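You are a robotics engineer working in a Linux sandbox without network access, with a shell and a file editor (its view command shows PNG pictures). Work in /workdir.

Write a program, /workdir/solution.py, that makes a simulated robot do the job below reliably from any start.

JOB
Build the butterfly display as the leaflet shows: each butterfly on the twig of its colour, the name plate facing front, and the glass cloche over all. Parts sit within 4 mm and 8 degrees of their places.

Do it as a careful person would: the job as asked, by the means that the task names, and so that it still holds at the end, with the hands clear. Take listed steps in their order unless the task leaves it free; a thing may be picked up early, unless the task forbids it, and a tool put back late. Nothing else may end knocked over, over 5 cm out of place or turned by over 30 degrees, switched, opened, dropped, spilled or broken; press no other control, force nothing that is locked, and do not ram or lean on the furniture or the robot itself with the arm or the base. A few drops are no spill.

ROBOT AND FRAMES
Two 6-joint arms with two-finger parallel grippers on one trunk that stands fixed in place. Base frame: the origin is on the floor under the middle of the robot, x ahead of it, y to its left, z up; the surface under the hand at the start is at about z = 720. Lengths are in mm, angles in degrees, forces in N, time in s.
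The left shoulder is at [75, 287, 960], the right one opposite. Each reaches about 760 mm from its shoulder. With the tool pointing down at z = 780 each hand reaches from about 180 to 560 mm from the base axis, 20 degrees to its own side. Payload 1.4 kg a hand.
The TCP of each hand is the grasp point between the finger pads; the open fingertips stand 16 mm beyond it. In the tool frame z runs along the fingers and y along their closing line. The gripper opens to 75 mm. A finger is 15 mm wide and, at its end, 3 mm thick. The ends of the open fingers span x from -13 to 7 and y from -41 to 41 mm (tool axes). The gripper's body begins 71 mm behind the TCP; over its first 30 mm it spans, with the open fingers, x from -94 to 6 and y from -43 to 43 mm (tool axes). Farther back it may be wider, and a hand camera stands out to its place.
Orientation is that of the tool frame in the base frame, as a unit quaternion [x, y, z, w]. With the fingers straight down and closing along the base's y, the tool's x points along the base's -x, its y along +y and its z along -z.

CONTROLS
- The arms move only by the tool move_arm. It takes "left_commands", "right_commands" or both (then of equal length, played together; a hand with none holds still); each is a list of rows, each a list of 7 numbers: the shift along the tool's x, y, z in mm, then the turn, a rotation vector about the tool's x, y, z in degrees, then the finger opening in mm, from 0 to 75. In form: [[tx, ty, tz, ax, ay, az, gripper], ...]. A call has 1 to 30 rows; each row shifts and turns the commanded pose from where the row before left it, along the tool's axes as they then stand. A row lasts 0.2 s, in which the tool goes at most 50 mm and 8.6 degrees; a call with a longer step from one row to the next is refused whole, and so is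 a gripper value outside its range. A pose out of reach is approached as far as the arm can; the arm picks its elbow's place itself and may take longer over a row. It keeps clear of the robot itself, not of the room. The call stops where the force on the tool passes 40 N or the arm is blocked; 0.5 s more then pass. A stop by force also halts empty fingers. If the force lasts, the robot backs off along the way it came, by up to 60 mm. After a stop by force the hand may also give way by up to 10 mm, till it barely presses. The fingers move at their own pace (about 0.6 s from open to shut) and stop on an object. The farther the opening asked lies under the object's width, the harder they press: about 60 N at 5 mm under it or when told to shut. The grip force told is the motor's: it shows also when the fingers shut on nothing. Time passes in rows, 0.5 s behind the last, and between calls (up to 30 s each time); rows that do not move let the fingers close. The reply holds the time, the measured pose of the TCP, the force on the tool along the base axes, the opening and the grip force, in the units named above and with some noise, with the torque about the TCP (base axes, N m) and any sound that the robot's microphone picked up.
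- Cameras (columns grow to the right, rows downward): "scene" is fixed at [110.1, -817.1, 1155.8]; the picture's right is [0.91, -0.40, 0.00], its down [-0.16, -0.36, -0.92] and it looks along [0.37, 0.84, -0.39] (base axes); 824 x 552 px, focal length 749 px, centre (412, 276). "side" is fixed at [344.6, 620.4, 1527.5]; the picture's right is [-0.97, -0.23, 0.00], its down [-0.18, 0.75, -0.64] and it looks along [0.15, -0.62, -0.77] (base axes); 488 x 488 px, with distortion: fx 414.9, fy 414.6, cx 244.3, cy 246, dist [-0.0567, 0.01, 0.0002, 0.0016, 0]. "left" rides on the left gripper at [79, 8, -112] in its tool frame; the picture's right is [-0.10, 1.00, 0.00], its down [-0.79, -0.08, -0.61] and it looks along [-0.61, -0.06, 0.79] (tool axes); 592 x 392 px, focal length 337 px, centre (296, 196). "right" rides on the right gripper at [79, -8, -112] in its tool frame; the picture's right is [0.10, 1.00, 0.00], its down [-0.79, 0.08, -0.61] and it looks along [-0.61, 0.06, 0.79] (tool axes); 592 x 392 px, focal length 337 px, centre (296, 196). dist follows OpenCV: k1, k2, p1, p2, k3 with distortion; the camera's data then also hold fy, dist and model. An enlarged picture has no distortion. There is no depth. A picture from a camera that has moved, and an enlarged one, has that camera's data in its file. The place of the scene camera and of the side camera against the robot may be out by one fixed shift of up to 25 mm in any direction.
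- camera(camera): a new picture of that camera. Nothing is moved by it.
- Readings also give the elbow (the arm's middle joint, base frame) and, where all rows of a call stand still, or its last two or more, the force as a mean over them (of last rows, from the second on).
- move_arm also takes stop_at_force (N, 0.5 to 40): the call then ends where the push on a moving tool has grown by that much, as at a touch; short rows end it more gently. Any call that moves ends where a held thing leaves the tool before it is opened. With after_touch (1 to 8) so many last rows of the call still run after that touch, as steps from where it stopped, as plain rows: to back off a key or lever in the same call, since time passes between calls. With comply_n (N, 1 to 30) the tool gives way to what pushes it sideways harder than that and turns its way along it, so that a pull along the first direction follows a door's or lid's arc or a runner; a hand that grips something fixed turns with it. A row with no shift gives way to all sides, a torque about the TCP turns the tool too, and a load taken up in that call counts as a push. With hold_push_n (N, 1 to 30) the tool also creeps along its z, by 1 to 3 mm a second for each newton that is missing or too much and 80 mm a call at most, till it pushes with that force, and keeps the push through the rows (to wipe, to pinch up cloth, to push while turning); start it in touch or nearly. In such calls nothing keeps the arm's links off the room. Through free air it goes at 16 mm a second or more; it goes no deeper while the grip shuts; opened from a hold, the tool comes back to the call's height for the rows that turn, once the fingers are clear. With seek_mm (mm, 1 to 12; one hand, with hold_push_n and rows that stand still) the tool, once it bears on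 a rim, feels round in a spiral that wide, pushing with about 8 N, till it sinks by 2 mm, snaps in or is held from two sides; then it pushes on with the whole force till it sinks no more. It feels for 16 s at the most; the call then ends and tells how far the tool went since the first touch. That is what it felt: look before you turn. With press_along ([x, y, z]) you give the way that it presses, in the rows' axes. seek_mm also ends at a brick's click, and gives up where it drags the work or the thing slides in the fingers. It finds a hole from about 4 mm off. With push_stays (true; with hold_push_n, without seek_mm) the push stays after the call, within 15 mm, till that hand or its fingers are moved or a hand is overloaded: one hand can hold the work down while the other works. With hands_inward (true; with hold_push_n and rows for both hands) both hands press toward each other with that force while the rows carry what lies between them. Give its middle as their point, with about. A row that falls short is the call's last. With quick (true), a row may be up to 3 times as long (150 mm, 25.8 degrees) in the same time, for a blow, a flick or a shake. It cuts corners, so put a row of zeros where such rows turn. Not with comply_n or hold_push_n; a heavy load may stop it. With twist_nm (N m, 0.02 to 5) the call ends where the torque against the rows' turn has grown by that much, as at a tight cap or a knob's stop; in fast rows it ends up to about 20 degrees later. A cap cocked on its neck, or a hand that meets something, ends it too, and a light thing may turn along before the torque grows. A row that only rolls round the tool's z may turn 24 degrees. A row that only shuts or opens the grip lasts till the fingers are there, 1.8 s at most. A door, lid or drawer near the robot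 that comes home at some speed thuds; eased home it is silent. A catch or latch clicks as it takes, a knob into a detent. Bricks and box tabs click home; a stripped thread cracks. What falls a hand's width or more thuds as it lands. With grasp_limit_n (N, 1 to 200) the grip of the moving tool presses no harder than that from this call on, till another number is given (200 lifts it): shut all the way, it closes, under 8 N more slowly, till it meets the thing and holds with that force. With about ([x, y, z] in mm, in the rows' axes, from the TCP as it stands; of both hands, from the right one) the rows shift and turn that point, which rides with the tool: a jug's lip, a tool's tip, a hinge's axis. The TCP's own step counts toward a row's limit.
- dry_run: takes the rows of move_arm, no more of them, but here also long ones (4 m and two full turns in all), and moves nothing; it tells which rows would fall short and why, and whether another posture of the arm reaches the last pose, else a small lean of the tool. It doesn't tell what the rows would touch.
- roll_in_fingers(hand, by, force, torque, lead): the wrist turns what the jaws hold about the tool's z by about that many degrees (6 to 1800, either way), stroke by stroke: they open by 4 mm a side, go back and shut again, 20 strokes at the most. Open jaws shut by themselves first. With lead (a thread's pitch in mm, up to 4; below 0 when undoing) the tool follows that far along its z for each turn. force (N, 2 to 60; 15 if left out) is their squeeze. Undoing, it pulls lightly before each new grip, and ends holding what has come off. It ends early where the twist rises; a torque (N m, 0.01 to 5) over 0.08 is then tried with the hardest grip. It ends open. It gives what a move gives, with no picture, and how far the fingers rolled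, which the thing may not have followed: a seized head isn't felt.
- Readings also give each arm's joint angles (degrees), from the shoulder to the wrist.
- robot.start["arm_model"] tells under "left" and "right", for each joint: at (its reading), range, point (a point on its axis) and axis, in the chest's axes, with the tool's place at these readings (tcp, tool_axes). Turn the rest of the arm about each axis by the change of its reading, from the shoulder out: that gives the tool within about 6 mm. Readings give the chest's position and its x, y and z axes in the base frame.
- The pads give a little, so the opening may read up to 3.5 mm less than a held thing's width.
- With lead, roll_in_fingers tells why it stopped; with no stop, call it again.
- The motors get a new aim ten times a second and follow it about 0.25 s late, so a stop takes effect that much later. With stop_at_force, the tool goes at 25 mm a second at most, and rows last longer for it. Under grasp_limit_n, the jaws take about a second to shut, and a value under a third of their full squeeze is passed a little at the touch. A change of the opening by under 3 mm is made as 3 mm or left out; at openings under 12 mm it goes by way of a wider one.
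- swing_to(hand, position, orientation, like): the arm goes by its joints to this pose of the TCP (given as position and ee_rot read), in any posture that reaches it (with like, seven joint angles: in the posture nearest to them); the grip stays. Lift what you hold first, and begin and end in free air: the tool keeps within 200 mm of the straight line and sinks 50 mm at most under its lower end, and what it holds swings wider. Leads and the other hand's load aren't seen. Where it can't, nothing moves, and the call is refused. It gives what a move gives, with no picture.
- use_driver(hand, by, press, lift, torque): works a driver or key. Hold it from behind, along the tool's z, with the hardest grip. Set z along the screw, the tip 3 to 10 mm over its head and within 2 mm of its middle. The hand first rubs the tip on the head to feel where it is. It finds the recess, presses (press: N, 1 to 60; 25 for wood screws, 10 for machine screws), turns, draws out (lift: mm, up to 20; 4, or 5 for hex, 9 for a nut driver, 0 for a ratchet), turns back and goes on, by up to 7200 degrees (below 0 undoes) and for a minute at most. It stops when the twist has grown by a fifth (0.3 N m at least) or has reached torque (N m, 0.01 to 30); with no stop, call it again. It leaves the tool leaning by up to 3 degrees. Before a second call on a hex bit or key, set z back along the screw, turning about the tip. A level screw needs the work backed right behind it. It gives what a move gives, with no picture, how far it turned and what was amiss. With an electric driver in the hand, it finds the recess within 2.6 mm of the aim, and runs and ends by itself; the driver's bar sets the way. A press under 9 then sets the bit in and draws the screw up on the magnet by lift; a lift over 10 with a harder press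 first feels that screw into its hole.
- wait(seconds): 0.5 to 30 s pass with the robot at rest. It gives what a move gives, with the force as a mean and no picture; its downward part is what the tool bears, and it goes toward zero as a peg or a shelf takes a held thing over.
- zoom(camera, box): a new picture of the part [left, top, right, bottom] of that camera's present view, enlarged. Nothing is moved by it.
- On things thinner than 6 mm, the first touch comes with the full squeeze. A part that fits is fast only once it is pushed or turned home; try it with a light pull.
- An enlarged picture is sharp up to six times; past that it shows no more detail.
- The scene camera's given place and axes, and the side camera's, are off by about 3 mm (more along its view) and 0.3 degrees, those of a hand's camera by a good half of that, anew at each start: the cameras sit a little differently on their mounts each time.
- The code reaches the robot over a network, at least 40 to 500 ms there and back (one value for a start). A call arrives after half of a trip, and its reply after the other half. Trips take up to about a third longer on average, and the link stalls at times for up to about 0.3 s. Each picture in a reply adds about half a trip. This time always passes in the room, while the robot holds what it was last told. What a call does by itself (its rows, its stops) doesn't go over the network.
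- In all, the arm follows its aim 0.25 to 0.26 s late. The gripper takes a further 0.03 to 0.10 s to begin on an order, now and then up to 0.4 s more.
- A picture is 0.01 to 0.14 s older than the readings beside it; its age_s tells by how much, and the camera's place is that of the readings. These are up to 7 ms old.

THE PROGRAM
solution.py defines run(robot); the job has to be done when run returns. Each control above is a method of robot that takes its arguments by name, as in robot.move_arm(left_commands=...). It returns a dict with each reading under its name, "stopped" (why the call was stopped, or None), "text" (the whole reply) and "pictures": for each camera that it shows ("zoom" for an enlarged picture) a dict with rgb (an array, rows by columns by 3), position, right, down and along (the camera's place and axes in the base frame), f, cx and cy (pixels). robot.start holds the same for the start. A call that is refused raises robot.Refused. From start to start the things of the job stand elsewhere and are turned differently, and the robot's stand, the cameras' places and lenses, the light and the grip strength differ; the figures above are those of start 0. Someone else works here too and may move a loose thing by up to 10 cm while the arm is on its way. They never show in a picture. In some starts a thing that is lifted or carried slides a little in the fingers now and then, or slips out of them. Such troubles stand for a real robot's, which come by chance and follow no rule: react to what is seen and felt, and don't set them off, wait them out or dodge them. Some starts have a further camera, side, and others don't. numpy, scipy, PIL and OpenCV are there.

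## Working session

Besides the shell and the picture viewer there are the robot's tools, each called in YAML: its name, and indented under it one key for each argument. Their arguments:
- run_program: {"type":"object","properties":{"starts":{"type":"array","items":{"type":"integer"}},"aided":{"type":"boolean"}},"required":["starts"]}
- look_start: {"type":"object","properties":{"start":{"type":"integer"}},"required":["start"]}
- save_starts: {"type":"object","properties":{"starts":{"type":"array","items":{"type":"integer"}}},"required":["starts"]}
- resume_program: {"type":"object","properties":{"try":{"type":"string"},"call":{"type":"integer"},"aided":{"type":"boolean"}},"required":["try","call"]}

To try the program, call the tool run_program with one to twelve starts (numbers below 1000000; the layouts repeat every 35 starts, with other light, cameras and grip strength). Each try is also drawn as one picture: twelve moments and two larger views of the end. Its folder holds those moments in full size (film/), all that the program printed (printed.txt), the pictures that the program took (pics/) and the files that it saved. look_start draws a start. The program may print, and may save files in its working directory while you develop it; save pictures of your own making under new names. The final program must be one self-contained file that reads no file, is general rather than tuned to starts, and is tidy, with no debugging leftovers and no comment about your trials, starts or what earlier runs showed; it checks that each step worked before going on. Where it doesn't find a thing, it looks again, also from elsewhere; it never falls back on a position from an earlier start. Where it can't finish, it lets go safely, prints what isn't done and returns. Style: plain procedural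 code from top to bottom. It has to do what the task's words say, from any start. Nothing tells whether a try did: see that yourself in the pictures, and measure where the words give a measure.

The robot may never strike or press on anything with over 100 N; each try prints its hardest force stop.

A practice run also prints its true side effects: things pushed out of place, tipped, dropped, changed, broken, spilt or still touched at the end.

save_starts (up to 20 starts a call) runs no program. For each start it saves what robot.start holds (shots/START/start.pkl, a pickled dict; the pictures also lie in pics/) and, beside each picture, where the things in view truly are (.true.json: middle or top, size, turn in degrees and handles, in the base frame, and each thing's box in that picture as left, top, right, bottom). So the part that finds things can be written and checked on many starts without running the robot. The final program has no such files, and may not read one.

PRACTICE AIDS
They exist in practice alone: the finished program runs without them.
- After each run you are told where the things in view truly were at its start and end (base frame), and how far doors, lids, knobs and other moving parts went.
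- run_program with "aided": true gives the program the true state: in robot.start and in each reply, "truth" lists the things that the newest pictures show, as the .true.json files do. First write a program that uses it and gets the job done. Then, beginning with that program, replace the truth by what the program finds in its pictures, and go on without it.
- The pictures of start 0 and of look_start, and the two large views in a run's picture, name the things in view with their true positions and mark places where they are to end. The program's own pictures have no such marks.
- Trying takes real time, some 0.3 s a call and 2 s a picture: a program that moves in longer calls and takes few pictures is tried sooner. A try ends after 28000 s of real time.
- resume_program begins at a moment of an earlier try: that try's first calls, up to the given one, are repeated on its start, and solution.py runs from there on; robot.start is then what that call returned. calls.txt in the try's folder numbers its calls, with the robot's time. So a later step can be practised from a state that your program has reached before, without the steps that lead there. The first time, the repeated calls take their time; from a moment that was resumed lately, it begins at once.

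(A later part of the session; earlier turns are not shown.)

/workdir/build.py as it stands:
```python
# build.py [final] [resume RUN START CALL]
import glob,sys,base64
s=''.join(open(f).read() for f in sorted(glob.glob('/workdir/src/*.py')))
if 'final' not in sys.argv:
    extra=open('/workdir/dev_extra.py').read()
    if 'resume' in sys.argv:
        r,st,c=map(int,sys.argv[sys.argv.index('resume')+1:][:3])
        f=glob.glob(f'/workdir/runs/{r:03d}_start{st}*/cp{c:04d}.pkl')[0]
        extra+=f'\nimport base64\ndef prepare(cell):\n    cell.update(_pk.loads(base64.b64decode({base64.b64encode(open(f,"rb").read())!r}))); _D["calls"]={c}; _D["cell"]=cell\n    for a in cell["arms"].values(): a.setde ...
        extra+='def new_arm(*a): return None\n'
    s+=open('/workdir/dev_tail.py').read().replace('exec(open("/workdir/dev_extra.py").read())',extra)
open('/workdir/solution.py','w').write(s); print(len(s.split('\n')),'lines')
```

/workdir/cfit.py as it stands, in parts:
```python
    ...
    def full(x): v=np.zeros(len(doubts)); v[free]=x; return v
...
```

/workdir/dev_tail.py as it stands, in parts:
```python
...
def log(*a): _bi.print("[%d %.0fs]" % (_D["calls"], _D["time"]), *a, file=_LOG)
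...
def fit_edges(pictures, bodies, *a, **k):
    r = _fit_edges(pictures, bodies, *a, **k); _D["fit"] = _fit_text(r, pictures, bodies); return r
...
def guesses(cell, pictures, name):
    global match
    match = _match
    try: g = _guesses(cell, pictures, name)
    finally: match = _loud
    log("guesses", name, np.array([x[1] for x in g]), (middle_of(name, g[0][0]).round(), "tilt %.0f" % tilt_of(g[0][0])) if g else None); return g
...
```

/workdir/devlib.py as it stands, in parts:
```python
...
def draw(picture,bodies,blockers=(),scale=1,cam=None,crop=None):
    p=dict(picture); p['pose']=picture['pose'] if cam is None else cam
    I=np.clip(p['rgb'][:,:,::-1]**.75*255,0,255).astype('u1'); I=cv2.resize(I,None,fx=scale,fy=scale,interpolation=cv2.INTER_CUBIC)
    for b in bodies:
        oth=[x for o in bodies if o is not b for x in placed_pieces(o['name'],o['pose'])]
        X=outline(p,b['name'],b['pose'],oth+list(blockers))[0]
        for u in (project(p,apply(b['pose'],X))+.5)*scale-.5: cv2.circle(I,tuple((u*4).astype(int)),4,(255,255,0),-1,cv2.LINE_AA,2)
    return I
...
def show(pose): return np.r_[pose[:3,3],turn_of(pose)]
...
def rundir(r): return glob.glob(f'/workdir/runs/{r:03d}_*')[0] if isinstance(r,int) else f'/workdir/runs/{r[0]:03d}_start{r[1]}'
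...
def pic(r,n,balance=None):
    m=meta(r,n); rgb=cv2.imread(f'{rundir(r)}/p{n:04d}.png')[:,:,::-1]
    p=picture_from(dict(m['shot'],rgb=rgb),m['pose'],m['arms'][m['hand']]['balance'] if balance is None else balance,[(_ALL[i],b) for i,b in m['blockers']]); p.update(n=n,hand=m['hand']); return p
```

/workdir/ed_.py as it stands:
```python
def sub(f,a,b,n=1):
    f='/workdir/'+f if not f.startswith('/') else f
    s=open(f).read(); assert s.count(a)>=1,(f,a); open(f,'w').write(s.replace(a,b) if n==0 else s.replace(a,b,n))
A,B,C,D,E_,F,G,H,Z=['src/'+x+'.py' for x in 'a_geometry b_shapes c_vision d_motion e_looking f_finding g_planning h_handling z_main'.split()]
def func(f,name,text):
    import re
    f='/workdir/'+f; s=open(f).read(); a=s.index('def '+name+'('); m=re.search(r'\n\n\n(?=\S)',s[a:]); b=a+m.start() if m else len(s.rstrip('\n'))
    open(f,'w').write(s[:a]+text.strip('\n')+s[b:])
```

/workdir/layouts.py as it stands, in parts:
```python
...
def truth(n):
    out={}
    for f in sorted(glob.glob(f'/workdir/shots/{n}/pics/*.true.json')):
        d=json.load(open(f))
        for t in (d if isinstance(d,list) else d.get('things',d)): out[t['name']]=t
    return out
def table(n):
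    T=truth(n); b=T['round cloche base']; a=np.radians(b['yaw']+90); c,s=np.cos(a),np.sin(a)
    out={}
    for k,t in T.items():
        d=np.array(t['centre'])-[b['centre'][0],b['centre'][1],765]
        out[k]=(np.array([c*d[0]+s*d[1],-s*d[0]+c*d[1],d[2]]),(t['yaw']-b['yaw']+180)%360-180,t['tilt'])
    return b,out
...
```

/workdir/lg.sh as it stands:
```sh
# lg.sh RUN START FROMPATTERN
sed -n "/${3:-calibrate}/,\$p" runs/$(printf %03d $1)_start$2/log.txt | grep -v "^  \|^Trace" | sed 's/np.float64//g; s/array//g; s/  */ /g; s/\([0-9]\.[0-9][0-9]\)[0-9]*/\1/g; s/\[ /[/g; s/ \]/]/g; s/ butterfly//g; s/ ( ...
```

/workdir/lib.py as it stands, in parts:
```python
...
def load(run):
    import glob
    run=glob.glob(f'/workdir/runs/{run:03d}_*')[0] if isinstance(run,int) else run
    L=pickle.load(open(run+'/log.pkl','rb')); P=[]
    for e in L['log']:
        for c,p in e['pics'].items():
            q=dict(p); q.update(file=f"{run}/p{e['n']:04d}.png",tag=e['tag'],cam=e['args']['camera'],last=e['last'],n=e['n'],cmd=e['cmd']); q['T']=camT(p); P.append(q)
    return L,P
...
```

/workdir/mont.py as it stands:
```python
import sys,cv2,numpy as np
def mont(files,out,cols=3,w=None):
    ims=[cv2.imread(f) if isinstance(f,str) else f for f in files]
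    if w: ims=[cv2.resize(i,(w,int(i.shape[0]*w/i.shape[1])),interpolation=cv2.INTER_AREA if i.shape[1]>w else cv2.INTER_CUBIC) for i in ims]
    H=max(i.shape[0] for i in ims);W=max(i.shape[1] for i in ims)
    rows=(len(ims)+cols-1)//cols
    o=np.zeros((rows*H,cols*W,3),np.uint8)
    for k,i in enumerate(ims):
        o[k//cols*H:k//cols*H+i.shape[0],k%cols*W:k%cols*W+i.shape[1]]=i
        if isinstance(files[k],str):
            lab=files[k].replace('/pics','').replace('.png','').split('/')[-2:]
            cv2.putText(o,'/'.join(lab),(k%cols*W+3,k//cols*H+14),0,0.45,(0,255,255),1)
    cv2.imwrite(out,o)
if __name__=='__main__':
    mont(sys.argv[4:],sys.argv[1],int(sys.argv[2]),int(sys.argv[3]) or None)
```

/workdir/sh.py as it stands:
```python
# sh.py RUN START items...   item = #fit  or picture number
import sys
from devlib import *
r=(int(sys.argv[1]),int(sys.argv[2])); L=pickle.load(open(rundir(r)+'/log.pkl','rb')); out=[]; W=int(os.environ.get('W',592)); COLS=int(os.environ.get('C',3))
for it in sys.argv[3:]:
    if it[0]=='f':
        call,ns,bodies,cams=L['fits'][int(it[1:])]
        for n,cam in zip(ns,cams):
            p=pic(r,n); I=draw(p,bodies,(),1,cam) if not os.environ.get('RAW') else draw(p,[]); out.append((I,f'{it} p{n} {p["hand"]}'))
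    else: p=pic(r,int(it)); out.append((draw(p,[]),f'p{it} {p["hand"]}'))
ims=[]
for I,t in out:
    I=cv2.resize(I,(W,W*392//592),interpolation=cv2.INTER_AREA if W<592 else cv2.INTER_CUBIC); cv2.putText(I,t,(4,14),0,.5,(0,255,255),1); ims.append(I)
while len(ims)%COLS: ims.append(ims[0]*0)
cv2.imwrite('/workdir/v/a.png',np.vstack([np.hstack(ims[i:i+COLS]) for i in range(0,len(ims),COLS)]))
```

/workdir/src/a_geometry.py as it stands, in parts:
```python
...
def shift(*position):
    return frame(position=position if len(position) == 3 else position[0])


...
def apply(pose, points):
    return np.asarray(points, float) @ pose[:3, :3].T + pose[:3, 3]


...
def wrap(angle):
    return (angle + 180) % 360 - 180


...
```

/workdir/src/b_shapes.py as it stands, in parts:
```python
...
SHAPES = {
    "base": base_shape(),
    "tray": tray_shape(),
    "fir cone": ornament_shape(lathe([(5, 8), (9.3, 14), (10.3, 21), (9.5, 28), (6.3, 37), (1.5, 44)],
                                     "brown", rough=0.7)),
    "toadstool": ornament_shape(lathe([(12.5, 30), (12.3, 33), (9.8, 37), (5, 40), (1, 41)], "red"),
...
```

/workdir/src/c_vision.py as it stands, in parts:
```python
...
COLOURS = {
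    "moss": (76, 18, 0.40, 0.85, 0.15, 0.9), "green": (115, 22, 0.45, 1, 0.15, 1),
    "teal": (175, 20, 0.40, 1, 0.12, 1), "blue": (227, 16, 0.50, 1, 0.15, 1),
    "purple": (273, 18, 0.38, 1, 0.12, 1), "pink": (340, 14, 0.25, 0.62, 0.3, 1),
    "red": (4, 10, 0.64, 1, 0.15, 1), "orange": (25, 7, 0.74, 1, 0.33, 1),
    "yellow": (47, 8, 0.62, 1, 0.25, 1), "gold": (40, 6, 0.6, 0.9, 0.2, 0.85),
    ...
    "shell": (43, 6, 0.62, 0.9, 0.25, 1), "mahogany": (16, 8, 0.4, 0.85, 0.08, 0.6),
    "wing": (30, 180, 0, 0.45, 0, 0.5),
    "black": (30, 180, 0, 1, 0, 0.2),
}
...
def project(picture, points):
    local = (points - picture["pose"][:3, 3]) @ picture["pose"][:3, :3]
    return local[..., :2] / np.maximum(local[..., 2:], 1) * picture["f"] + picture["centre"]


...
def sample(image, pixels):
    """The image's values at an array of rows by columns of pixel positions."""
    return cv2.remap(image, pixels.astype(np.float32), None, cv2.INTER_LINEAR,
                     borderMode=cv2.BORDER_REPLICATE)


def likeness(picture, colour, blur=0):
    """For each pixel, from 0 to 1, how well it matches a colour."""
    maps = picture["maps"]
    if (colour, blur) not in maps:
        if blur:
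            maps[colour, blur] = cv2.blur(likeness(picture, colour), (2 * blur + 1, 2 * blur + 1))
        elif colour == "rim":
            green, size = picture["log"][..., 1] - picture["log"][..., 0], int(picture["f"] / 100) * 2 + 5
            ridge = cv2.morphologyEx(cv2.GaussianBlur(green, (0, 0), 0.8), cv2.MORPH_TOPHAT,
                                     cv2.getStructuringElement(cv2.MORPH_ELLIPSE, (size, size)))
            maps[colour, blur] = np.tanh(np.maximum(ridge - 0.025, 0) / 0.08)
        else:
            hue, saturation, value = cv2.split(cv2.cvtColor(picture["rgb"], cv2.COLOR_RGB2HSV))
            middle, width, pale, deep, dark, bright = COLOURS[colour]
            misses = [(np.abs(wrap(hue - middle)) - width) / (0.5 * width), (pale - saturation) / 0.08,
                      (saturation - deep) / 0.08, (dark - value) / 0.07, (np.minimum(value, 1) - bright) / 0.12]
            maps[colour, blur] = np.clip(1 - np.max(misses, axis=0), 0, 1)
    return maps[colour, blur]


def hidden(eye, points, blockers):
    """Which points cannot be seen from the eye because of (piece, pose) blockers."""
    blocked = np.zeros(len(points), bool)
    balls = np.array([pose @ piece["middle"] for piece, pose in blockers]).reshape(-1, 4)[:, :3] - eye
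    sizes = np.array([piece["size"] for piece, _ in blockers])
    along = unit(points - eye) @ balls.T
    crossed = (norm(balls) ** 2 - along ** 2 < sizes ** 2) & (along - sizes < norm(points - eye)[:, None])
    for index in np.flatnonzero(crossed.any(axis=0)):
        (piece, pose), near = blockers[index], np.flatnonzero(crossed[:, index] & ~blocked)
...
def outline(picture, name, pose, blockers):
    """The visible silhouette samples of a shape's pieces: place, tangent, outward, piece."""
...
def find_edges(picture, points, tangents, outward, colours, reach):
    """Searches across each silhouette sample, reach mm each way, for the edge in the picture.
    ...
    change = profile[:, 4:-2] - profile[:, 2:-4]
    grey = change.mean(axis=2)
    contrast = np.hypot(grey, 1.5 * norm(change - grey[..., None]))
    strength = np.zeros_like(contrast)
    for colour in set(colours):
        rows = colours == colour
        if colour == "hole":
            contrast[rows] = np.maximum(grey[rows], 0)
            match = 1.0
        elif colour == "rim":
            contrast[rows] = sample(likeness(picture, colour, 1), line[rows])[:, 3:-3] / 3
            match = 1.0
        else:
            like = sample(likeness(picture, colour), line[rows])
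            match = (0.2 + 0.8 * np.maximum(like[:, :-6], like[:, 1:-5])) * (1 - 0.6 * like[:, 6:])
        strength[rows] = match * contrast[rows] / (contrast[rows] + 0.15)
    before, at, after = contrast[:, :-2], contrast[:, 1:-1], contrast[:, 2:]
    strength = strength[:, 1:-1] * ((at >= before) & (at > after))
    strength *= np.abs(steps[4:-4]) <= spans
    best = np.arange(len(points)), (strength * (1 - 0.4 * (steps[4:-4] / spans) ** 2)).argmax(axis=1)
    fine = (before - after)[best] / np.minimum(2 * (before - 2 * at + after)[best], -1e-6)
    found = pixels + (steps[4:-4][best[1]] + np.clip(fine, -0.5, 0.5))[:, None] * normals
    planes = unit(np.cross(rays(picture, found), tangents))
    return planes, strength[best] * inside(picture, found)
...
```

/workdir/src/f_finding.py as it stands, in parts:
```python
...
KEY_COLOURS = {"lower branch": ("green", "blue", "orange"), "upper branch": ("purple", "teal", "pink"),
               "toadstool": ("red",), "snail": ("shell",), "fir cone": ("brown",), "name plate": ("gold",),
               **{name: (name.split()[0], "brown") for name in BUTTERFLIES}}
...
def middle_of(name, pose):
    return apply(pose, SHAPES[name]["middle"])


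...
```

```bash
cd /workdir && cat > dev_extra.py <<'E'
def print(*a, **k): log("PRINT", *a)
E
python3 build.py; ls runs; cat layouts.py; cat ev.py; tail -3 /tmp/load.txt; ps aux | grep -v grep | grep -i "load\|python" | head; df -h /workdir | tail -1; du -sh runs
```

```text
1857 lines
002_start0
004_start0
005_start0
006_start0
007_start0
008_start0
009_start0
010_start1
011_start1
012_start11
012_start13
012_start15
012_start18
012_start2
012_start7
013_start0
014_start0
015_start0
015_start7
016_start0
016_start7
016_start9
017_start0
017_start15
017_start18
017_start2
017_start7
017_start9
018_start7
019_start7
import json,glob,numpy as np
def truth(n):
    out={}
    for f in sorted(glob.glob(f'/workdir/shots/{n}/pics/*.true.json')):
        d=json.load(open(f))
        for t in (d if isinstance(d,list) else d.get('things',d)): out[t['name']]=t
    return out
def table(n):
    T=truth(n); b=T['round cloche base']; a=np.radians(b['yaw']+90); c,s=np.cos(a),np.sin(a)
    out={}
    for k,t in T.items():
        d=np.array(t['centre'])-[b['centre'][0],b['centre'][1],765]
        out[k]=(np.array([c*d[0]+s*d[1],-s*d[0]+c*d[1],d[2]]),(t['yaw']-b['yaw']+180)%360-180,t['tilt'])
    return b,out
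if __name__=='__main__':
    for n in range(25):
        b,o=table(n); s=f"{n:2d} B{b['centre'][0]:.0f},{b['centre'][1]:.0f},{b['yaw']+90:.0f}"
        for k in ('lower branch','upper branch','fir cone','toadstool','snail shell'):
            if k in o: p,y,t=o[k]; s+=f" |{k[0]} {p[0]:.0f},{p[1]:.0f},{p[2]:.0f} y{y:.0f} t{t}"
            else: s+=f" |{k[0]} -"
        ex=[k for k in o if 'cloche' in k and 'base' not in k]
        print(s,[(o[k][0].round()) for k in ex])
from devlib import *
import layouts
NM={'snail':'snail shell','name plate':'butterfly name plate'}
def bal(r,hand):
    M=[]
    for n in numbers(r)[4:-12]:
        p=pic(r,n)
        if p['hand']==hand:
            pts=np.r_[ring(55,0),ring(25,0)]; pts=pts[in_sight(p,pts)]
            M.append(np.median(sample(p['rgb'],project(p,pts)[None])[0],axis=0))
    return np.array([.37,.42,.215])/np.median(M,0)
def err(s,name,pose):
    t=layouts.table(s)[1].get(NM.get(name,name))
    if t is None: return '?'
    return f"d{(middle_of(name,pose)-t[0]).round()} tilt {tilt_of(pose):.0f}/{t[2]} yaw {heading(pose[:,0]):.0f}/{t[1]:.0f}"
if __name__=='__main__':
  for r in [(11,1),(12,2),(12,7),(12,11),(12,13),(12,15),(12,18)]:
    cell=dict(poses=dict(base=np.eye(4),tray=np.eye(4)))
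    b=bal(r,'left'); P=[pic(r,n,b) for n in numbers(r)[-12:-6]]
    for name in ('lower branch','upper branch','toadstool','snail','fir cone'):
        t=time.time(); G=guesses(cell,P,name)
        print(r[1],name,'%.1fs'%(time.time()-t),np.array([g[1] for g in G]),err(r[1],name,G[0][0]) if G else None)
        if G and G[0][1]>.4: cell['poses'][name]=G[0][0]
15:20:45 0.18 356 0.5 15320 python3.13; 0.5 13548 process_api; 0.3 0 kswapd0;
15:21:15 0.18 385 0.5 15320 python3.13; 0.5 13544 process_api; 0.3 0 kswapd0;
15:21:45 0.11 361 0.5 15320 python3.13; 0.5 13608 process_api; 0.3 0 kswapd0;
/dev/vda        252G  3.9G   78G   5% /
2.4G	runs
```

```bash
cd /workdir && ./lg.sh 17 18 "guesses" | head -70
```

```text
[75 112s] guesses lower branch [0.86 0.85 0.24 0.19 0.18] (([4., 180., -7.]), 'tilt 92')
[75 112s] guesses upper branch [0.86 0.86 0.85 0.84 0.12] (([-161., 282., -1.]), 'tilt 0')
[75 112s] guesses name plate [0.72 0.68 0.63 0.61 0.55 0.44] (([-140., 2., -17.]), 'tilt 5')
[75 112s] guesses green [0.49 0.49 0.49 0.44 0.42 0.39 0.39 0.39 0.37 0.36 0.27 0.25 0.23 0.19 0.18] (([58., -142., -5.]), 'tilt 1')
[75 112s] guesses white [0.77 0.45 0.45 0.42 0.4] (([-94., -308., -4.]), 'tilt 1')
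[75 112s] guesses orange [0.43 0.42 0.42 0.4 0.39 0.37 0.36 0.35 0.32 0.31 0.26 0.23 0.21 0.18 0.18] (([57., -292., -4.]), 'tilt 3')
[75 112s] guesses blue [0.56 0.56 0.55 0.42 0.42 0.41 0.41 0.41 0.38 0.38 0.32 0.24 0.23 0.21 0.17] (([-17., -262., -5.]), 'tilt 0')
[75 112s] guesses purple [0.64 0.64 0.64 0.47 0.47 0.46 0.41 0.4 0.4 0.32 0.24 0.23 0.2 0.19 0.17] (([-17., -186., -5.]), 'tilt 0')
[75 112s] guesses teal [0.53 0.53 0.52 0.45 0.41 0.41 0.38 0.36 0.34 0.33 0.31 0.3 0.24 0.22 0.21] (([-18., -337., -5.]), 'tilt 1')
[75 112s] guesses pink [0.78 0.26 0.2 0.19 0.17] (([-93., -232., -4.]), 'tilt 1')
[75 112s] guesses red [0.45 0.45 0.44 0.44 0.43 0.42 0.42 0.4 0.4 0.36 0.25 0.23 0.2 0.17 0.16] (([57., -215., -4.]), 'tilt 3')
[75 112s] guesses yellow [0.59 0.59 0.59 0.45 0.41 0.41 0.39 0.36 0.32 0.24 0.24 0.21 0.19 0.18 0.17] (([-93., -383., -3.]), 'tilt 1')
[75 112s] guesses toadstool [0.81 0.45 0.37 0.21 0.13] (([16., 470., -25.]), 'tilt 0')
[75 112s] guesses snail [0.58 0.58 0.57 0.45 0.44] (([-145., 9., -15.]), 'tilt 91')
[75 112s] guesses fir cone [0.78 0.67 0.53 0.51 0.] (([-28., 476., -23.]), 'tilt 17')
[75 112s] ===== fir cone
[79 119s] match #337 [77, 79] fir cone [-23.5 476.3 -42.8 -8.5 -11.2 84.6] d[-1.5 -2.7 0.8 -5.3 3.1 -7.6] r0.66 s[0.66]
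[79 119s] guesses fir cone [0.75 0.72 0.6 0.56] (([-30., 476., -20.]), 'tilt 73')
[79 119s] locate
[79 119s] is_seated fir cone False [14.9 501. -18.4 -70.9 57.9 115.2]
[79 119s] plan fir cone merit -1 left [1 -2 21] y-70 p40
[81 126s] match #347 [81] fir cone [-20. 460.2 -28. -69.1 56.7 117.3] d[-0.9 2.2 -1.6 1.6 1.5 0.5] r0.42 s[0.34]
[83 129s] match #348 [83] fir cone [-20.1 460.4 -28. -69.4 56.7 117.1] d[-0.1 0.2 -0. -0.1 -0.2 0.1] r0.43 s[0.36]
[91 142s] take TROUBLE the fingers did not shut on it
[91 142s] PRINT fir cone: the fingers did not shut on it
[91 142s] ===== fir cone
[95 149s] match #350 [93, 95] fir cone [-20.5 459.8 -26.4 -70.7 58.9 115.1] d[-0.4 -0.6 1.6 -2. -1. -0.9] r0.05 s[0.07]
[95 149s] guesses fir cone [0.72 0.6 0.49] (([-73., 454., -49.]), 'tilt 81')
[95 149s] locate
[95 149s] is_seated fir cone False [-24.1 481.6 -44.6 -91.4 38.5 107.4]
[95 149s] plan TROUBLE no grip reaches both the part and its seat
[95 149s] PRINT fir cone: no grip reaches both the part and its seat
[95 149s] ===== fir cone
[99 159s] match #359 [97, 99] fir cone [-60. 438.2 -49.8 -93.3 44.2 103.] d[-2. -0.4 2.7 -4.1 -1.9 -3.3] r0.45 s[0.43]
[99 159s] guesses fir cone [0.58 0.25] (([-78., 462., -36.]), 'tilt 91')
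[99 159s] locate
[99 159s] is_seated fir cone False [-56.3 486.5 -27.6 -50.3 78.1 37.2]
[99 159s] plan fir cone merit -34 left [3 1 23] y10 p90 STOP [-112. 89. -26. -65. 70. 52.]
[102 165s] match #364 [102] fir cone [-90. 443.7 -35.3 -50.4 77.2 37.8] d[0.3 0.2 0.3 0.5 -0.4 0.7] r0.64 s[0.55]
[105 168s] match #366 [105] fir cone [-89.9 443.8 -35.2 -50. 76.8 37.7] d[0.1 0.1 0.2 0.4 -0.4 -0.2] r0.64 s[0.59]
[115 182s] take width 19.3
[120 194s] match #369 [119, 120] fir cone [-111.3 93.9 -9.2 -64.4 80.1 49.1] d[0.3 4.5 3.7 -6.4 5.7 -4.7] r0.58 s[0.58 0.67]
[125 199s] match #371 [124, 125] fir cone [-113.5 92.5 -21.6 -65.3 73.1 46.] d[-1.5 4.2 -0.8 -4.3 -1.7 -4.5] r0.71 s[0.78 0.66]
[131 207s] match #372 [130, 131] fir cone [-112.8 89.3 -22.7 -62.6 69.9 51.6] d[0.3 -0.1 -0.2 1. -0.8 -1.6] r0.63 s[0.74 0.64]
[135 211s] match #375 [134, 135] fir cone [-112.6 91.7 -23. -65.1 67.3 50.7] d[-1.2 1.5 -1.3 0.6 -3.3 0.1] r0.64 s[0.68 0.5]
[139 215s] match #377 [138, 139] fir cone [-111.6 90.7 -22.3 -62.8 69.8 50.4] d[0.2 1.4 -1. 0.9 -1.7 -2.3] r0.68 s[0.71 0.49]
[145 224s] put
[145 224s] ===== fir cone
[150 234s] match #379 [148, 150] fir cone [-119.5 91.9 -22.9 -64.6 80.7 48.2] d[-8.4 0.1 4.3 -6.8 4.6 -5.3] r0.74 s[0.71]
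[150 234s] locate
[150 234s] is_seated fir cone False [-85.5 134.9 -14.9 -64.6 80.7 48.2]
[150 234s] plan fir cone merit -27 left [3 0 23] y-180 p-90 STOP [-87. 103. -26. -116. 21. 116.]
[153 246s] match #381 [153] fir cone [-120. 92.7 -24.2 -63.3 80.5 49.4] d[-0.5 0.8 -1.3 1.4 0.7 -0.1] r0.57 s[0.51]
[156 249s] match #382 [156] fir cone [-119.9 92.5 -24.2 -64. 80.2 50.1] d[0.1 -0.2 -0.1 -0. 0.1 0.9] r0.57 s[0.5]
[164 261s] take width 19.6
[169 270s] match #384 [168, 169] fir cone [-86.1 101.8 -13.2 -118.9 21.9 112.9] d[1. -0.6 0.1 -1. -2.8 -1.1] r0.39 s[0.5 0.38]
[173 273s] match #387 [172, 173] fir cone [-86.3 102.5 -18.6 -122.6 20.8 111.5] d[0.5 0. 2.3 -2.2 -5.3 0.7] r0.44 s[0.48 0.41]
[173 273s] put TROUBLE a pose is out of the left arm's reach
[173 273s] PRINT fir cone: a pose is out of the left arm's reach; trying again
[175 278s] plan fir cone merit -28 left [2 0 25] y180 p-99 STOP [-87. 103. -24. -124. 21. 111.]
[181 285s] match #389 [180, 181] fir cone [-85.9 104. -8.5 -132.9 21.5 106.7] d[0.5 1.5 2.3 -4. -5.7 2.8] r0.38 s[0.44 0.37]
[181 285s] put TROUBLE a pose is out of the left arm's reach
[181 285s] PRINT fir cone: a pose is out of the left arm's reach; trying again
[183 290s] plan fir cone merit -31 left [1 0 25] y178 p-106 STOP [-111. 89. -26. -62. 74. 62.]
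[190 305s] match #391 [189, 190] fir cone [-115.8 89.7 -20. -49.5 69.3 62.] d[-4.7 1.7 -5.9 10.3 -0.2 -6.5] r0.53 s[0.53 0.12]
[190 305s] put TROUBLE it has turned in the fingers
[190 305s] PRINT fir cone: it has turned in the fingers; trying again
[192 309s] plan fir cone merit -20 left [0 -2 25] y177 p-96 STOP [-114. 90. -30. -49. 69. 62.]
[197 318s] match #392 [196, 197] fir cone [-113.9 88.2 -15.5 -49.3 71.4 61.] d[-0.3 -0.1 0.5 -1.4 1. -1.] r0.52 s[0.55 0.12]
[203 324s] match #394 [202, 203] fir cone [-114.3 90.9 -27.5 -47.2 68.4 62.6] d[-0.3 -0.1 -0.1 1.6 -0.1 -0.6] r0.48 s[0.44 0.08]
```

```bash
cd /workdir && python3 layouts.py | cut -c1-200; RAW=1 W=480 C=3 python3 sh.py 17 18 77 79 81 97 99 102 119 120 148
```

```text
 0 B496,-50,0 |l -68,191,0 y0 t0 |u -160,176,-1 y18 t0 |f -148,335,-14 y-127 t0 |t -133,444,-15 y-90 t0 |s -61,317,-21 y33 t0 []
 1 B523,-104,1 |l 9,173,-17 y-6 t36 |u 117,188,-1 y-134 t0 |f -142,416,-14 y-25 t0 |t -142,353,-15 y-177 t0 |s -70,267,-21 y-145 t0 []
 2 B512,-90,1 |l -70,189,0 y0 t0 |u 124,176,-1 y-82 t0 |f -127,286,-14 y94 t0 |t -70,341,-27 y-12 t76 |s -68,458,-30 y119 t0 []
 3 B522,0,0 |l -69,190,0 y0 t0 |u 72,180,3 y0 t0 |f -128,458,-23 y-27 t0 |t -140,328,-15 y32 t0 |s -17,465,-30 y72 t0 []
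 4 B479,-51,-2 |l -69,191,0 y0 t0 |u 72,180,3 y0 t0 |f -68,389,-14 y-155 t0 |t -148,315,-15 y-82 t0 |s -46,513,-34 y127 t90 []
 5 B522,0,0 |l -69,190,0 y0 t0 |u 72,180,3 y0 t0 |f -44,480,-23 y141 t0 |t -73,378,-15 y-121 t0 |s 8,216,-21 y6 t0 []
 6 B522,50,0 |l -42,168,-11 y-96 t35 |u 72,180,3 y0 t0 |f -69,482,-23 y-61 t0 |t -58,331,-15 y83 t0 |s -151,320,-21 y-24 t0 []
 7 B419,-159,0 |l -69,190,0 y0 t0 |u 20,206,-1 y-148 t0 |f -144,287,-14 y46 t0 |t -139,405,-15 y-57 t0 |s -77,481,-30 y19 t0 []
 8 B464,-59,1 |l -192,178,-24 y-158 t52 |u 42,182,-1 y-140 t0 |f -94,478,-23 y-100 t0 |t 8,470,-24 y-128 t0 |s -52,344,-21 y97 t0 []
 9 B431,-158,0 |l -69,190,0 y0 t0 |u 39,185,-1 y0 t0 |f -132,433,-14 y160 t0 |t -62,306,-15 y0 t0 |s -91,483,-30 y148 t0 []
10 B522,0,0 |l -32,177,-11 y-121 t35 |u 72,180,3 y0 t0 |f -114,473,-23 y129 t0 |t -151,297,-15 y-99 t0 |s -38,465,-30 y141 t0 []
11 B477,-49,-1 |l -162,165,-19 y-124 t43 |u 120,188,-1 y-34 t0 |f 8,222,-14 y-14 t0 |t -201,314,-25 y132 t156 |s -97,439,-21 y169 t0 []
12 B518,-60,0 |l -142,218,-11 y110 t36 |u 19,193,-1 y126 t0 |f -44,487,-23 y86 t0 |t -139,415,-15 y102 t0 |s -144,285,-21 y128 t0 []
13 B466,-101,0 |l -46,167,-12 y-89 t32 |u 137,177,-10 y118 t50 |f -135,260,-14 y-66 t0 |t 14,478,-24 y-61 t0 |s -140,411,-21 y-81 t0 []
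14 B422,-100,0 |l -69,190,0 y0 t0 |u 138,196,-1 y-14 t0 |f -148,225,-14 y-122 t0 |t -96,527,-36 y-77 t76 |s -73,280,-21 y-87 t0 []
15 B472,-100,0 |l -55,205,-11 y-176 t35 |u -160,203,-1 y-175 t0 |f -54,331,-26 y15 t90 |t -151,389,-15 y-73 t0 |s -137,309,-21 y80 t0 []
16 B478,-54,0 |l -69,190,0 y0 t0 |u 72,180,3 y0 t0 |f -139,460,-23 y117 t0 |t -140,251,-15 y162 t0 |s -102,470,-30 y78 t0 []
17 B522,0,0 |l -135,172,-15 y6 t33 |u 119,180,-1 y-41 t0 |f -145,342,-14 y110 t0 |t -11,484,-24 y-155 t0 |s -25,208,-21 y35 t0 []
18 B563,-52,1 |l 4,180,-6 y1 t92 |u -161,282,-1 y2 t0 |f -27,476,-23 y-19 t0 |t 17,469,-24 y-23 t0 |s -71,359,-21 y168 t0 []
19 B475,-57,-2 |l -68,191,0 y0 t0 |u 74,180,3 y0 t0 |f -148,305,-14 y2 t0 |t -138,397,-15 y-86 t0 |s -61,364,-21 y-108 t0 []
20 B472,-100,0 |l -115,191,-4 y31 t2 |u 124,173,-1 y-160 t0 |f -53,364,-14 y-86 t0 |t -112,481,-24 y-67 t0 |s 8,213,-21 y-9 t0 []
21 B481,-42,0 |l -189,174,-22 y-171 t47 |u 23,174,-9 y96 t47 |f -81,225,-14 y-152 t0 |t -58,325,-15 y-155 t0 |s -92,478,-34 y-98 t90 []
22 B472,-100,0 |l -167,226,-19 y120 t43 |u 127,189,-1 y136 t0 |f -33,468,-23 y-139 t0 |t -40,242,-15 y174 t0 |s -199,304,-34 y-177 t90 []
23 B469,-42,-1 |l -160,152,-6 y14 t93 |u 39,186,-1 y-15 t0 |f -148,481,-23 y56 t0 |t -64,459,-24 y56 t0 |s -139,281,-21 y118 t0 []
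24 B472,-100,0 |l -151,147,-17 y-85 t37 |u 20,171,-11 y-149 t58 |f 193,231,-35 y-180 t90 |t -142,438,-15 y-58 t0 |s -148,329,-21 y-32 t0 []
```

View /workdir/v/a.png

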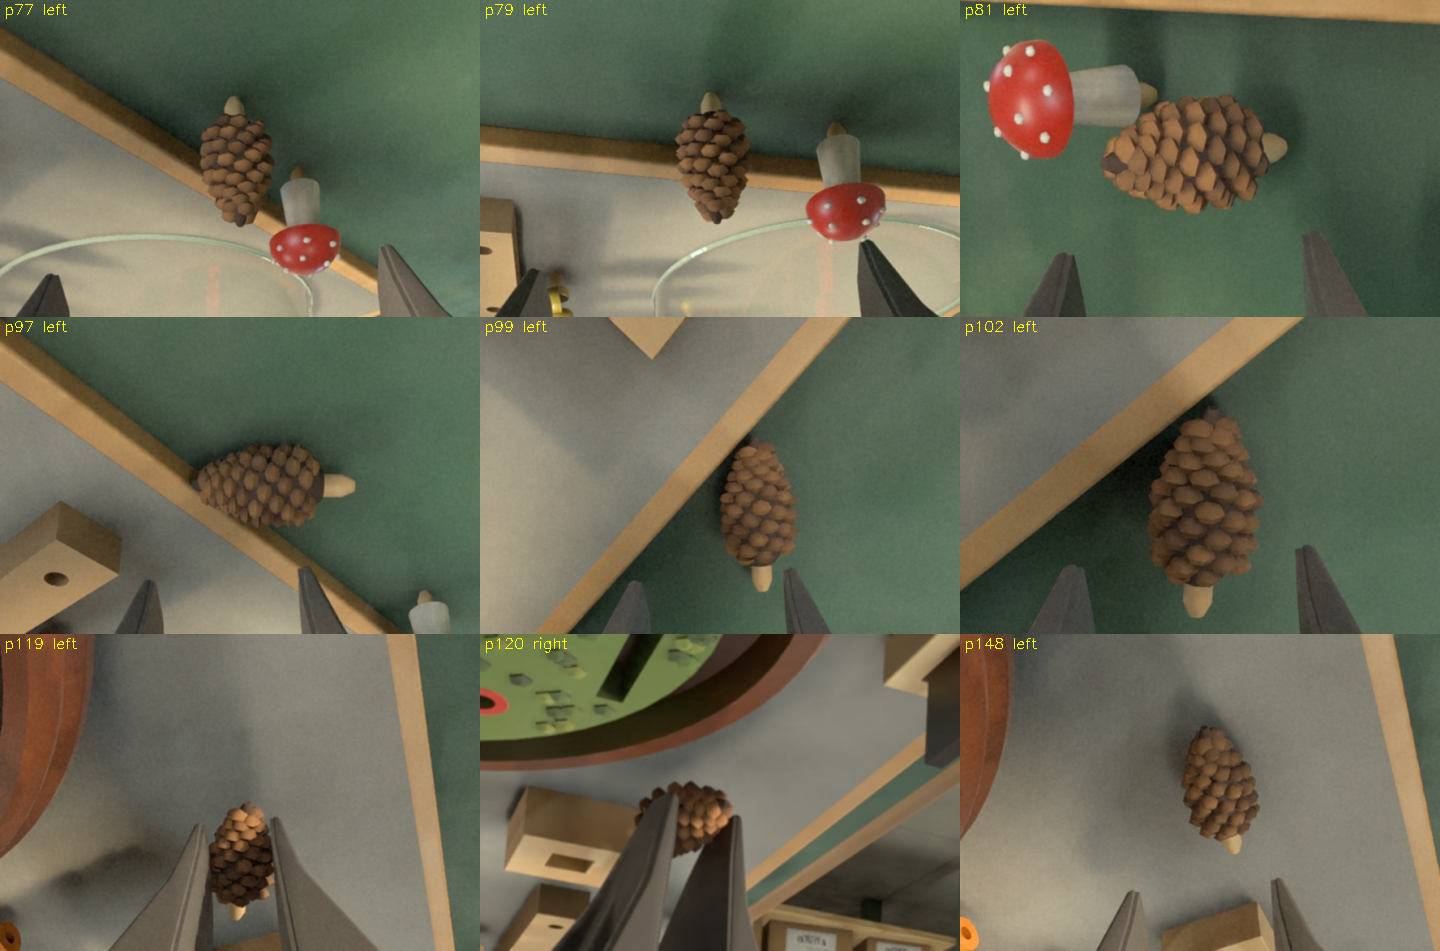

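```bash
cd /workdir && python3 - <<'E'
import layouts
T=layouts.truth(18)
for k in ('fir cone','snail shell','toadstool'): print(T[k])
E
cat > t.py <<'E'
from devlib import *
# collect all matches per part from runs
import collections
for r in [(16,0),(16,7),(16,9),(17,0),(17,7),(17,9),(17,15),(17,18)]:
    try: L=pickle.load(open(rundir(r)+'/log.pkl','rb'))
    except Exception as e: print(r,e); continue
    d=collections.OrderedDict()
    for call,ns,bodies,cams in L['fits']:
        if bodies[0]['name']=='fir cone' and None not in ns: d[tuple(ns)]=1
    print(r,[k for k in d if k[0]>75][:9])
E
python3 t.py
```

```text
{'name': 'fir cone', 'centre': [528.0, 423.0, 742.0], 'size': [21.0, 21.0, 44.0], 'yaw': -108.0, 'tilt': 0, 'foot_top_z': [720.0, 764.0], 'box': [204, 128, 211, 140]}
{'name': 'snail shell', 'centre': [486.0, 306.0, 744.0], 'size': [22.0, 22.0, 31.0], 'yaw': 79.0, 'tilt': 0, 'foot_top_z': [729.0, 760.0], 'box': [197, 157, 203, 166]}
{'name': 'toadstool', 'centre': [572.0, 417.0, 741.0], 'size': [25.0, 25.0, 41.0], 'yaw': -112.0, 'tilt': 0, 'foot_top_z': [720.0, 761.0], 'box': [218, 126, 227, 139]}
(16, 0) [(78, 80), (82,), (84,), (94, 95), (97, 98), (99, 100), (126, 127)]
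(16, 7) [(80, 82), (86,), (91,), (106, 107), (110, 111), (130, 131)]
(16, 9) [(77, 71, 73, 60), (83, 85), (90,), (95,), (107, 108), (110, 111), (120, 121)]
(17, 0) [(77, 79), (82,), (84,), (98, 99), (103, 104), (109, 110), (114, 115), (127, 128), (272, 274, 277, 279)]
(17, 7) [(78, 80), (84,), (87,), (101, 102), (106, 107), (116, 117), (255, 257, 260, 262), (465, 467, 470, 472)]
(17, 9) [(82, 84), (90,), (92,), (107, 108), (111, 112), (115, 116), (119, 120), (123, 124), (138, 139)]
(17, 15) [(79, 81), (83,), (85,), (101, 103), (103, 101), (107,), (109,), (118, 119), (122, 123)]
(17, 18) [(77, 79), (79, 77), (81,), (83,), (93, 95), (95,), (97, 99), (102,), (105,)]
```

```bash
cd /workdir && cat > t.py <<'E'
from devlib import *
S=[((16,0),(78,80,94,95)),((16,7),(80,82,106,107)),((17,9),(82,84,107,108)),((17,15),(79,81,101,103)),((17,18),(77,97,119,120))]
COLOURS["scales"]=(23,6,0.4,0.9,0.03,0.72)
ims=[]
for r,ns in S:
    row=[];row2=[]
    for n in ns:
        p=pic(r,n); I=draw(p,[]); l=likeness(p,"scales")
        row.append(cv2.resize(I,(222,147),interpolation=cv2.INTER_AREA)); row.append(cv2.cvtColor(cv2.resize((l*255).astype('u1'),(222,147),interpolation=cv2.INTER_AREA),cv2.COLOR_GRAY2BGR))
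    ims.append(np.hstack(row))
cv2.imwrite('v/a.png',np.vstack(ims))
E
python3 t.py
```

```text
(no output)
```

View /workdir/v/a.png

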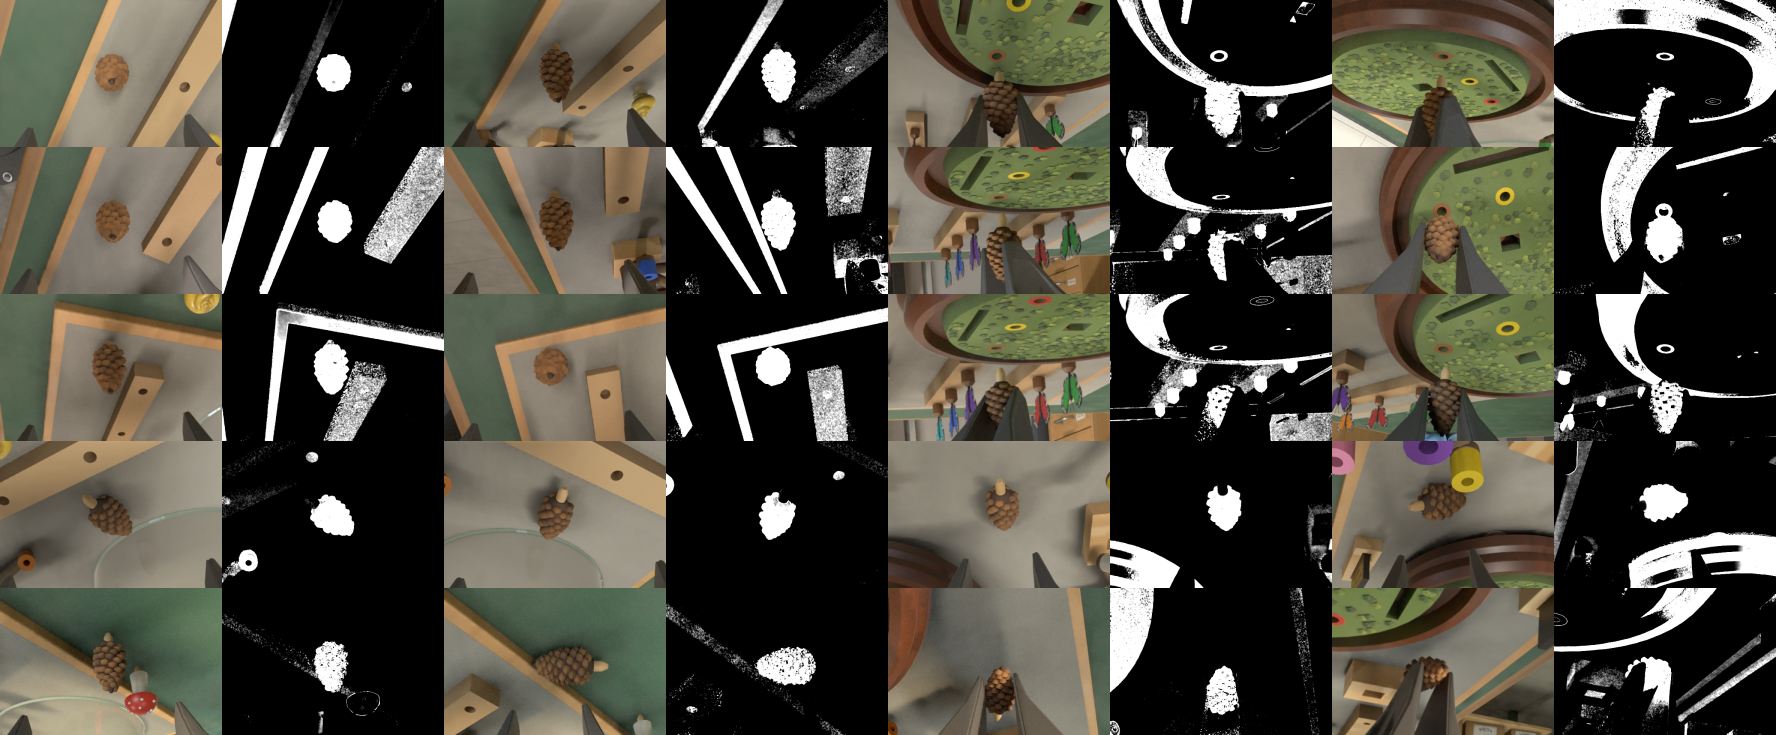

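```bash
cd /workdir && python3 - <<'E'
from ed_ import *
sub(C,'''    "wing": (30, 180, 0, 0.45, 0, 0.5),
''','''    "wing": (30, 180, 0, 0.45, 0, 0.5), "scales": (23, 6, 0.4, 0.9, 0.03, 0.72),
''')
func(C,'likeness','''
def likeness(picture, colour, blur=0):
    """For each pixel, from 0 to 1, how well it matches a colour."""
    maps = picture["maps"]
    if (colour, blur) in maps:
        return maps[colour, blur]
    size = int(picture["f"] / 200) * 2 + 3
    if blur:
        image = cv2.blur(likeness(picture, colour), (2 * blur + 1, 2 * blur + 1))
    elif colour == "rim":
        green = cv2.GaussianBlur(picture["log"][..., 1] - picture["log"][..., 0], (0, 0), 0.8)
        ridge = cv2.morphologyEx(green, cv2.MORPH_TOPHAT, cv2.getStructuringElement(2, (2 * size - 1,) * 2))
        image = np.tanh(np.maximum(ridge - 0.025, 0) / 0.08)
    else:
        hue, saturation, value = cv2.split(cv2.cvtColor(picture["rgb"], cv2.COLOR_RGB2HSV))
        middle, width, pale, deep, dark, bright = COLOURS[colour]
        misses = [(np.abs(wrap(hue - middle)) - width) / (0.5 * width), (pale - saturation) / 0.08,
                  (saturation - deep) / 0.08, (dark - value) / 0.07, (np.minimum(value, 1) - bright) / 0.12]
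        image = np.clip(1 - np.max(misses, axis=0), 0, 1)
    if colour == "scales" and not blur:
        shade = picture["log"][..., 0]
        mottle = cv2.blur(np.abs(shade - cv2.medianBlur(shade, 5 + 0 * size)), (2 * size, 2 * size))
        image = cv2.morphologyEx(image, cv2.MORPH_CLOSE, cv2.getStructuringElement(2, (size, size)))
    if len(maps) > 10:
        del maps[next(iter(maps))]
    maps[colour, blur] = image
    return image
''')
sub(C,'''        shade = picture["log"][..., 0]
        mottle = cv2.blur(np.abs(shade - cv2.medianBlur(shade, 5 + 0 * size)), (2 * size, 2 * size))
''','')
sub(C,'''            match = 1.0
        else:
            like = sample(likeness(picture, colour), line[rows])
''','''            match = 1.0
        elif colour == "scales":
            like = sample(likeness(picture, colour, int(picture["f"] / 400) + 1), line[rows])
            contrast[rows] = np.maximum(like[:, :-6] - like[:, 6:], 0) ** 2
            match = 1.0
        else:
            like = sample(likeness(picture, colour), line[rows])
''')
sub(B,'''                                     "brown", rough=0.7)),''','''                                     "scales", rough=0.7)),''')
sub(F,'"fir cone": ("brown",)','"fir cone": ("scales",)')
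E
cat > t.py <<'E'
from devlib import *
import layouts
S=[((16,0),(78,80)),((16,7),(80,82)),((17,9),(82,84)),((17,0),(77,79)),((17,7),(78,80)),((17,18),(77,79)),((17,18),(97,99,102))]
out=[];ims=[]
for r,ns in S:
    P=[pic(r,n) for n in ns]; t=layouts.table(r[1])[1]['fir cone'][0]
    pose=shift(t-[0,0,22])
    if ns[0]==97: pose=guesses(dict(poses=dict(base=np.eye(4),tray=np.eye(4))),P,'fir cone')[0][0]
    b=dict(name='fir cone',pose=pose,doubt=(3,1) if ns[0]!=97 else (3,5))
    cams,_=fit_edges(P,[b],reaches=(3,3,2,2))
    print(r,show(b['pose']).round(1),(b['pose'][:3,3]-pose[:3,3]).round(1),'%.2f'%b['support'])
    for p,c in zip(P,cams):
        q=dict(p,pose=c); pts,tg,ow,own=outline(q,'fir cone',b['pose'],[]); ax=b['pose'][:3,:3].T
        X=apply(b['pose'],pts)
        pl,st=find_edges(q,X,tg@ax,ow@ax,SHAPES['fir cone']['colours'][own],np.full(len(X),3.))
        m=-np.sum(pl*(X-c[:3,3]),1)*np.sign(np.sum(pl*(ow@ax),1))
        out+=[(a[2],np.hypot(a[0],a[1]),mm,s,o) for a,mm,s,o in zip(pts,m,st,own)]
        I=draw(p,[b],(),1,c); u=project(q,middle_of('fir cone',b['pose'])).astype(int); I=cv2.copyMakeBorder(I,110,110,110,110,0)[u[1]:u[1]+220,u[0]:u[0]+220]; ims.append(I)
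out=np.array(out)
for o in (0,1):
  for z in range(0,46,3):
    k=(out[:,0]>=z)&(out[:,0]<z+3)&(out[:,3]>.2)&(out[:,4]==o)
    if k.sum(): print(o,z,k.sum(),'r%.1f'%out[k,1].mean(),'miss %.2f sd %.2f'%(np.median(out[k,2]),out[k,2].std()))
while len(ims)%8: ims.append(ims[0]*0)
cv2.imwrite('v/a.png',np.vstack([np.hstack(ims[i:i+8]) for i in range(0,len(ims),8)]))
E
python3 t.py
```

```text
(16, 0) [-151.1  335.6  -34.8    0.1   -0.1   -0. ] [-3.1  0.6  1.2] 0.89
(16, 7) [-141.9  288.9  -35.6   -0.     0.4    0.1] [2.1 1.9 0.4] 0.87
(17, 9) [-129.2  436.8  -30.9    0.5   -0.7   -0. ] [2.8 3.8 5.1] 0.84
(17, 0) [-150.2  337.   -32.4    1.4   -0.6    0. ] [-2.2  2.   3.6] 0.88
(17, 7) [-140.7  289.6  -34.3   -0.2    0.2   -0. ] [3.3 2.6 1.7] 0.82
(17, 18) [-28.9 475.9 -44.8   0.   -0.5  -0. ] [-2.2  0.4  0.2] 0.84
(17, 18) [-93.  453.2 -22.6 -33.1 110.9  28.8] [-0.2 -0.1  0.9] 0.59
0 6 61 r5.1 miss -0.43 sd 1.19
0 9 32 r7.2 miss 0.04 sd 1.10
0 12 183 r9.2 miss 0.44 sd 0.69
0 15 29 r9.7 miss 0.45 sd 0.65
0 18 58 r10.0 miss 0.46 sd 0.56
0 21 179 r10.2 miss 0.57 sd 0.56
0 24 27 r9.8 miss 0.89 sd 0.65
0 27 158 r9.4 miss 0.82 sd 0.54
0 30 38 r8.2 miss 0.44 sd 0.78
0 33 19 r7.3 miss 0.28 sd 0.70
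0 36 64 r6.2 miss 0.19 sd 0.59
0 39 60 r3.9 miss 0.47 sd 0.86
0 42 83 r1.6 miss -0.66 sd 0.73
1 0 98 r1.9 miss -0.03 sd 0.43
1 3 75 r2.9 miss 0.03 sd 0.93
1 6 18 r3.0 miss 0.73 sd 1.78
```

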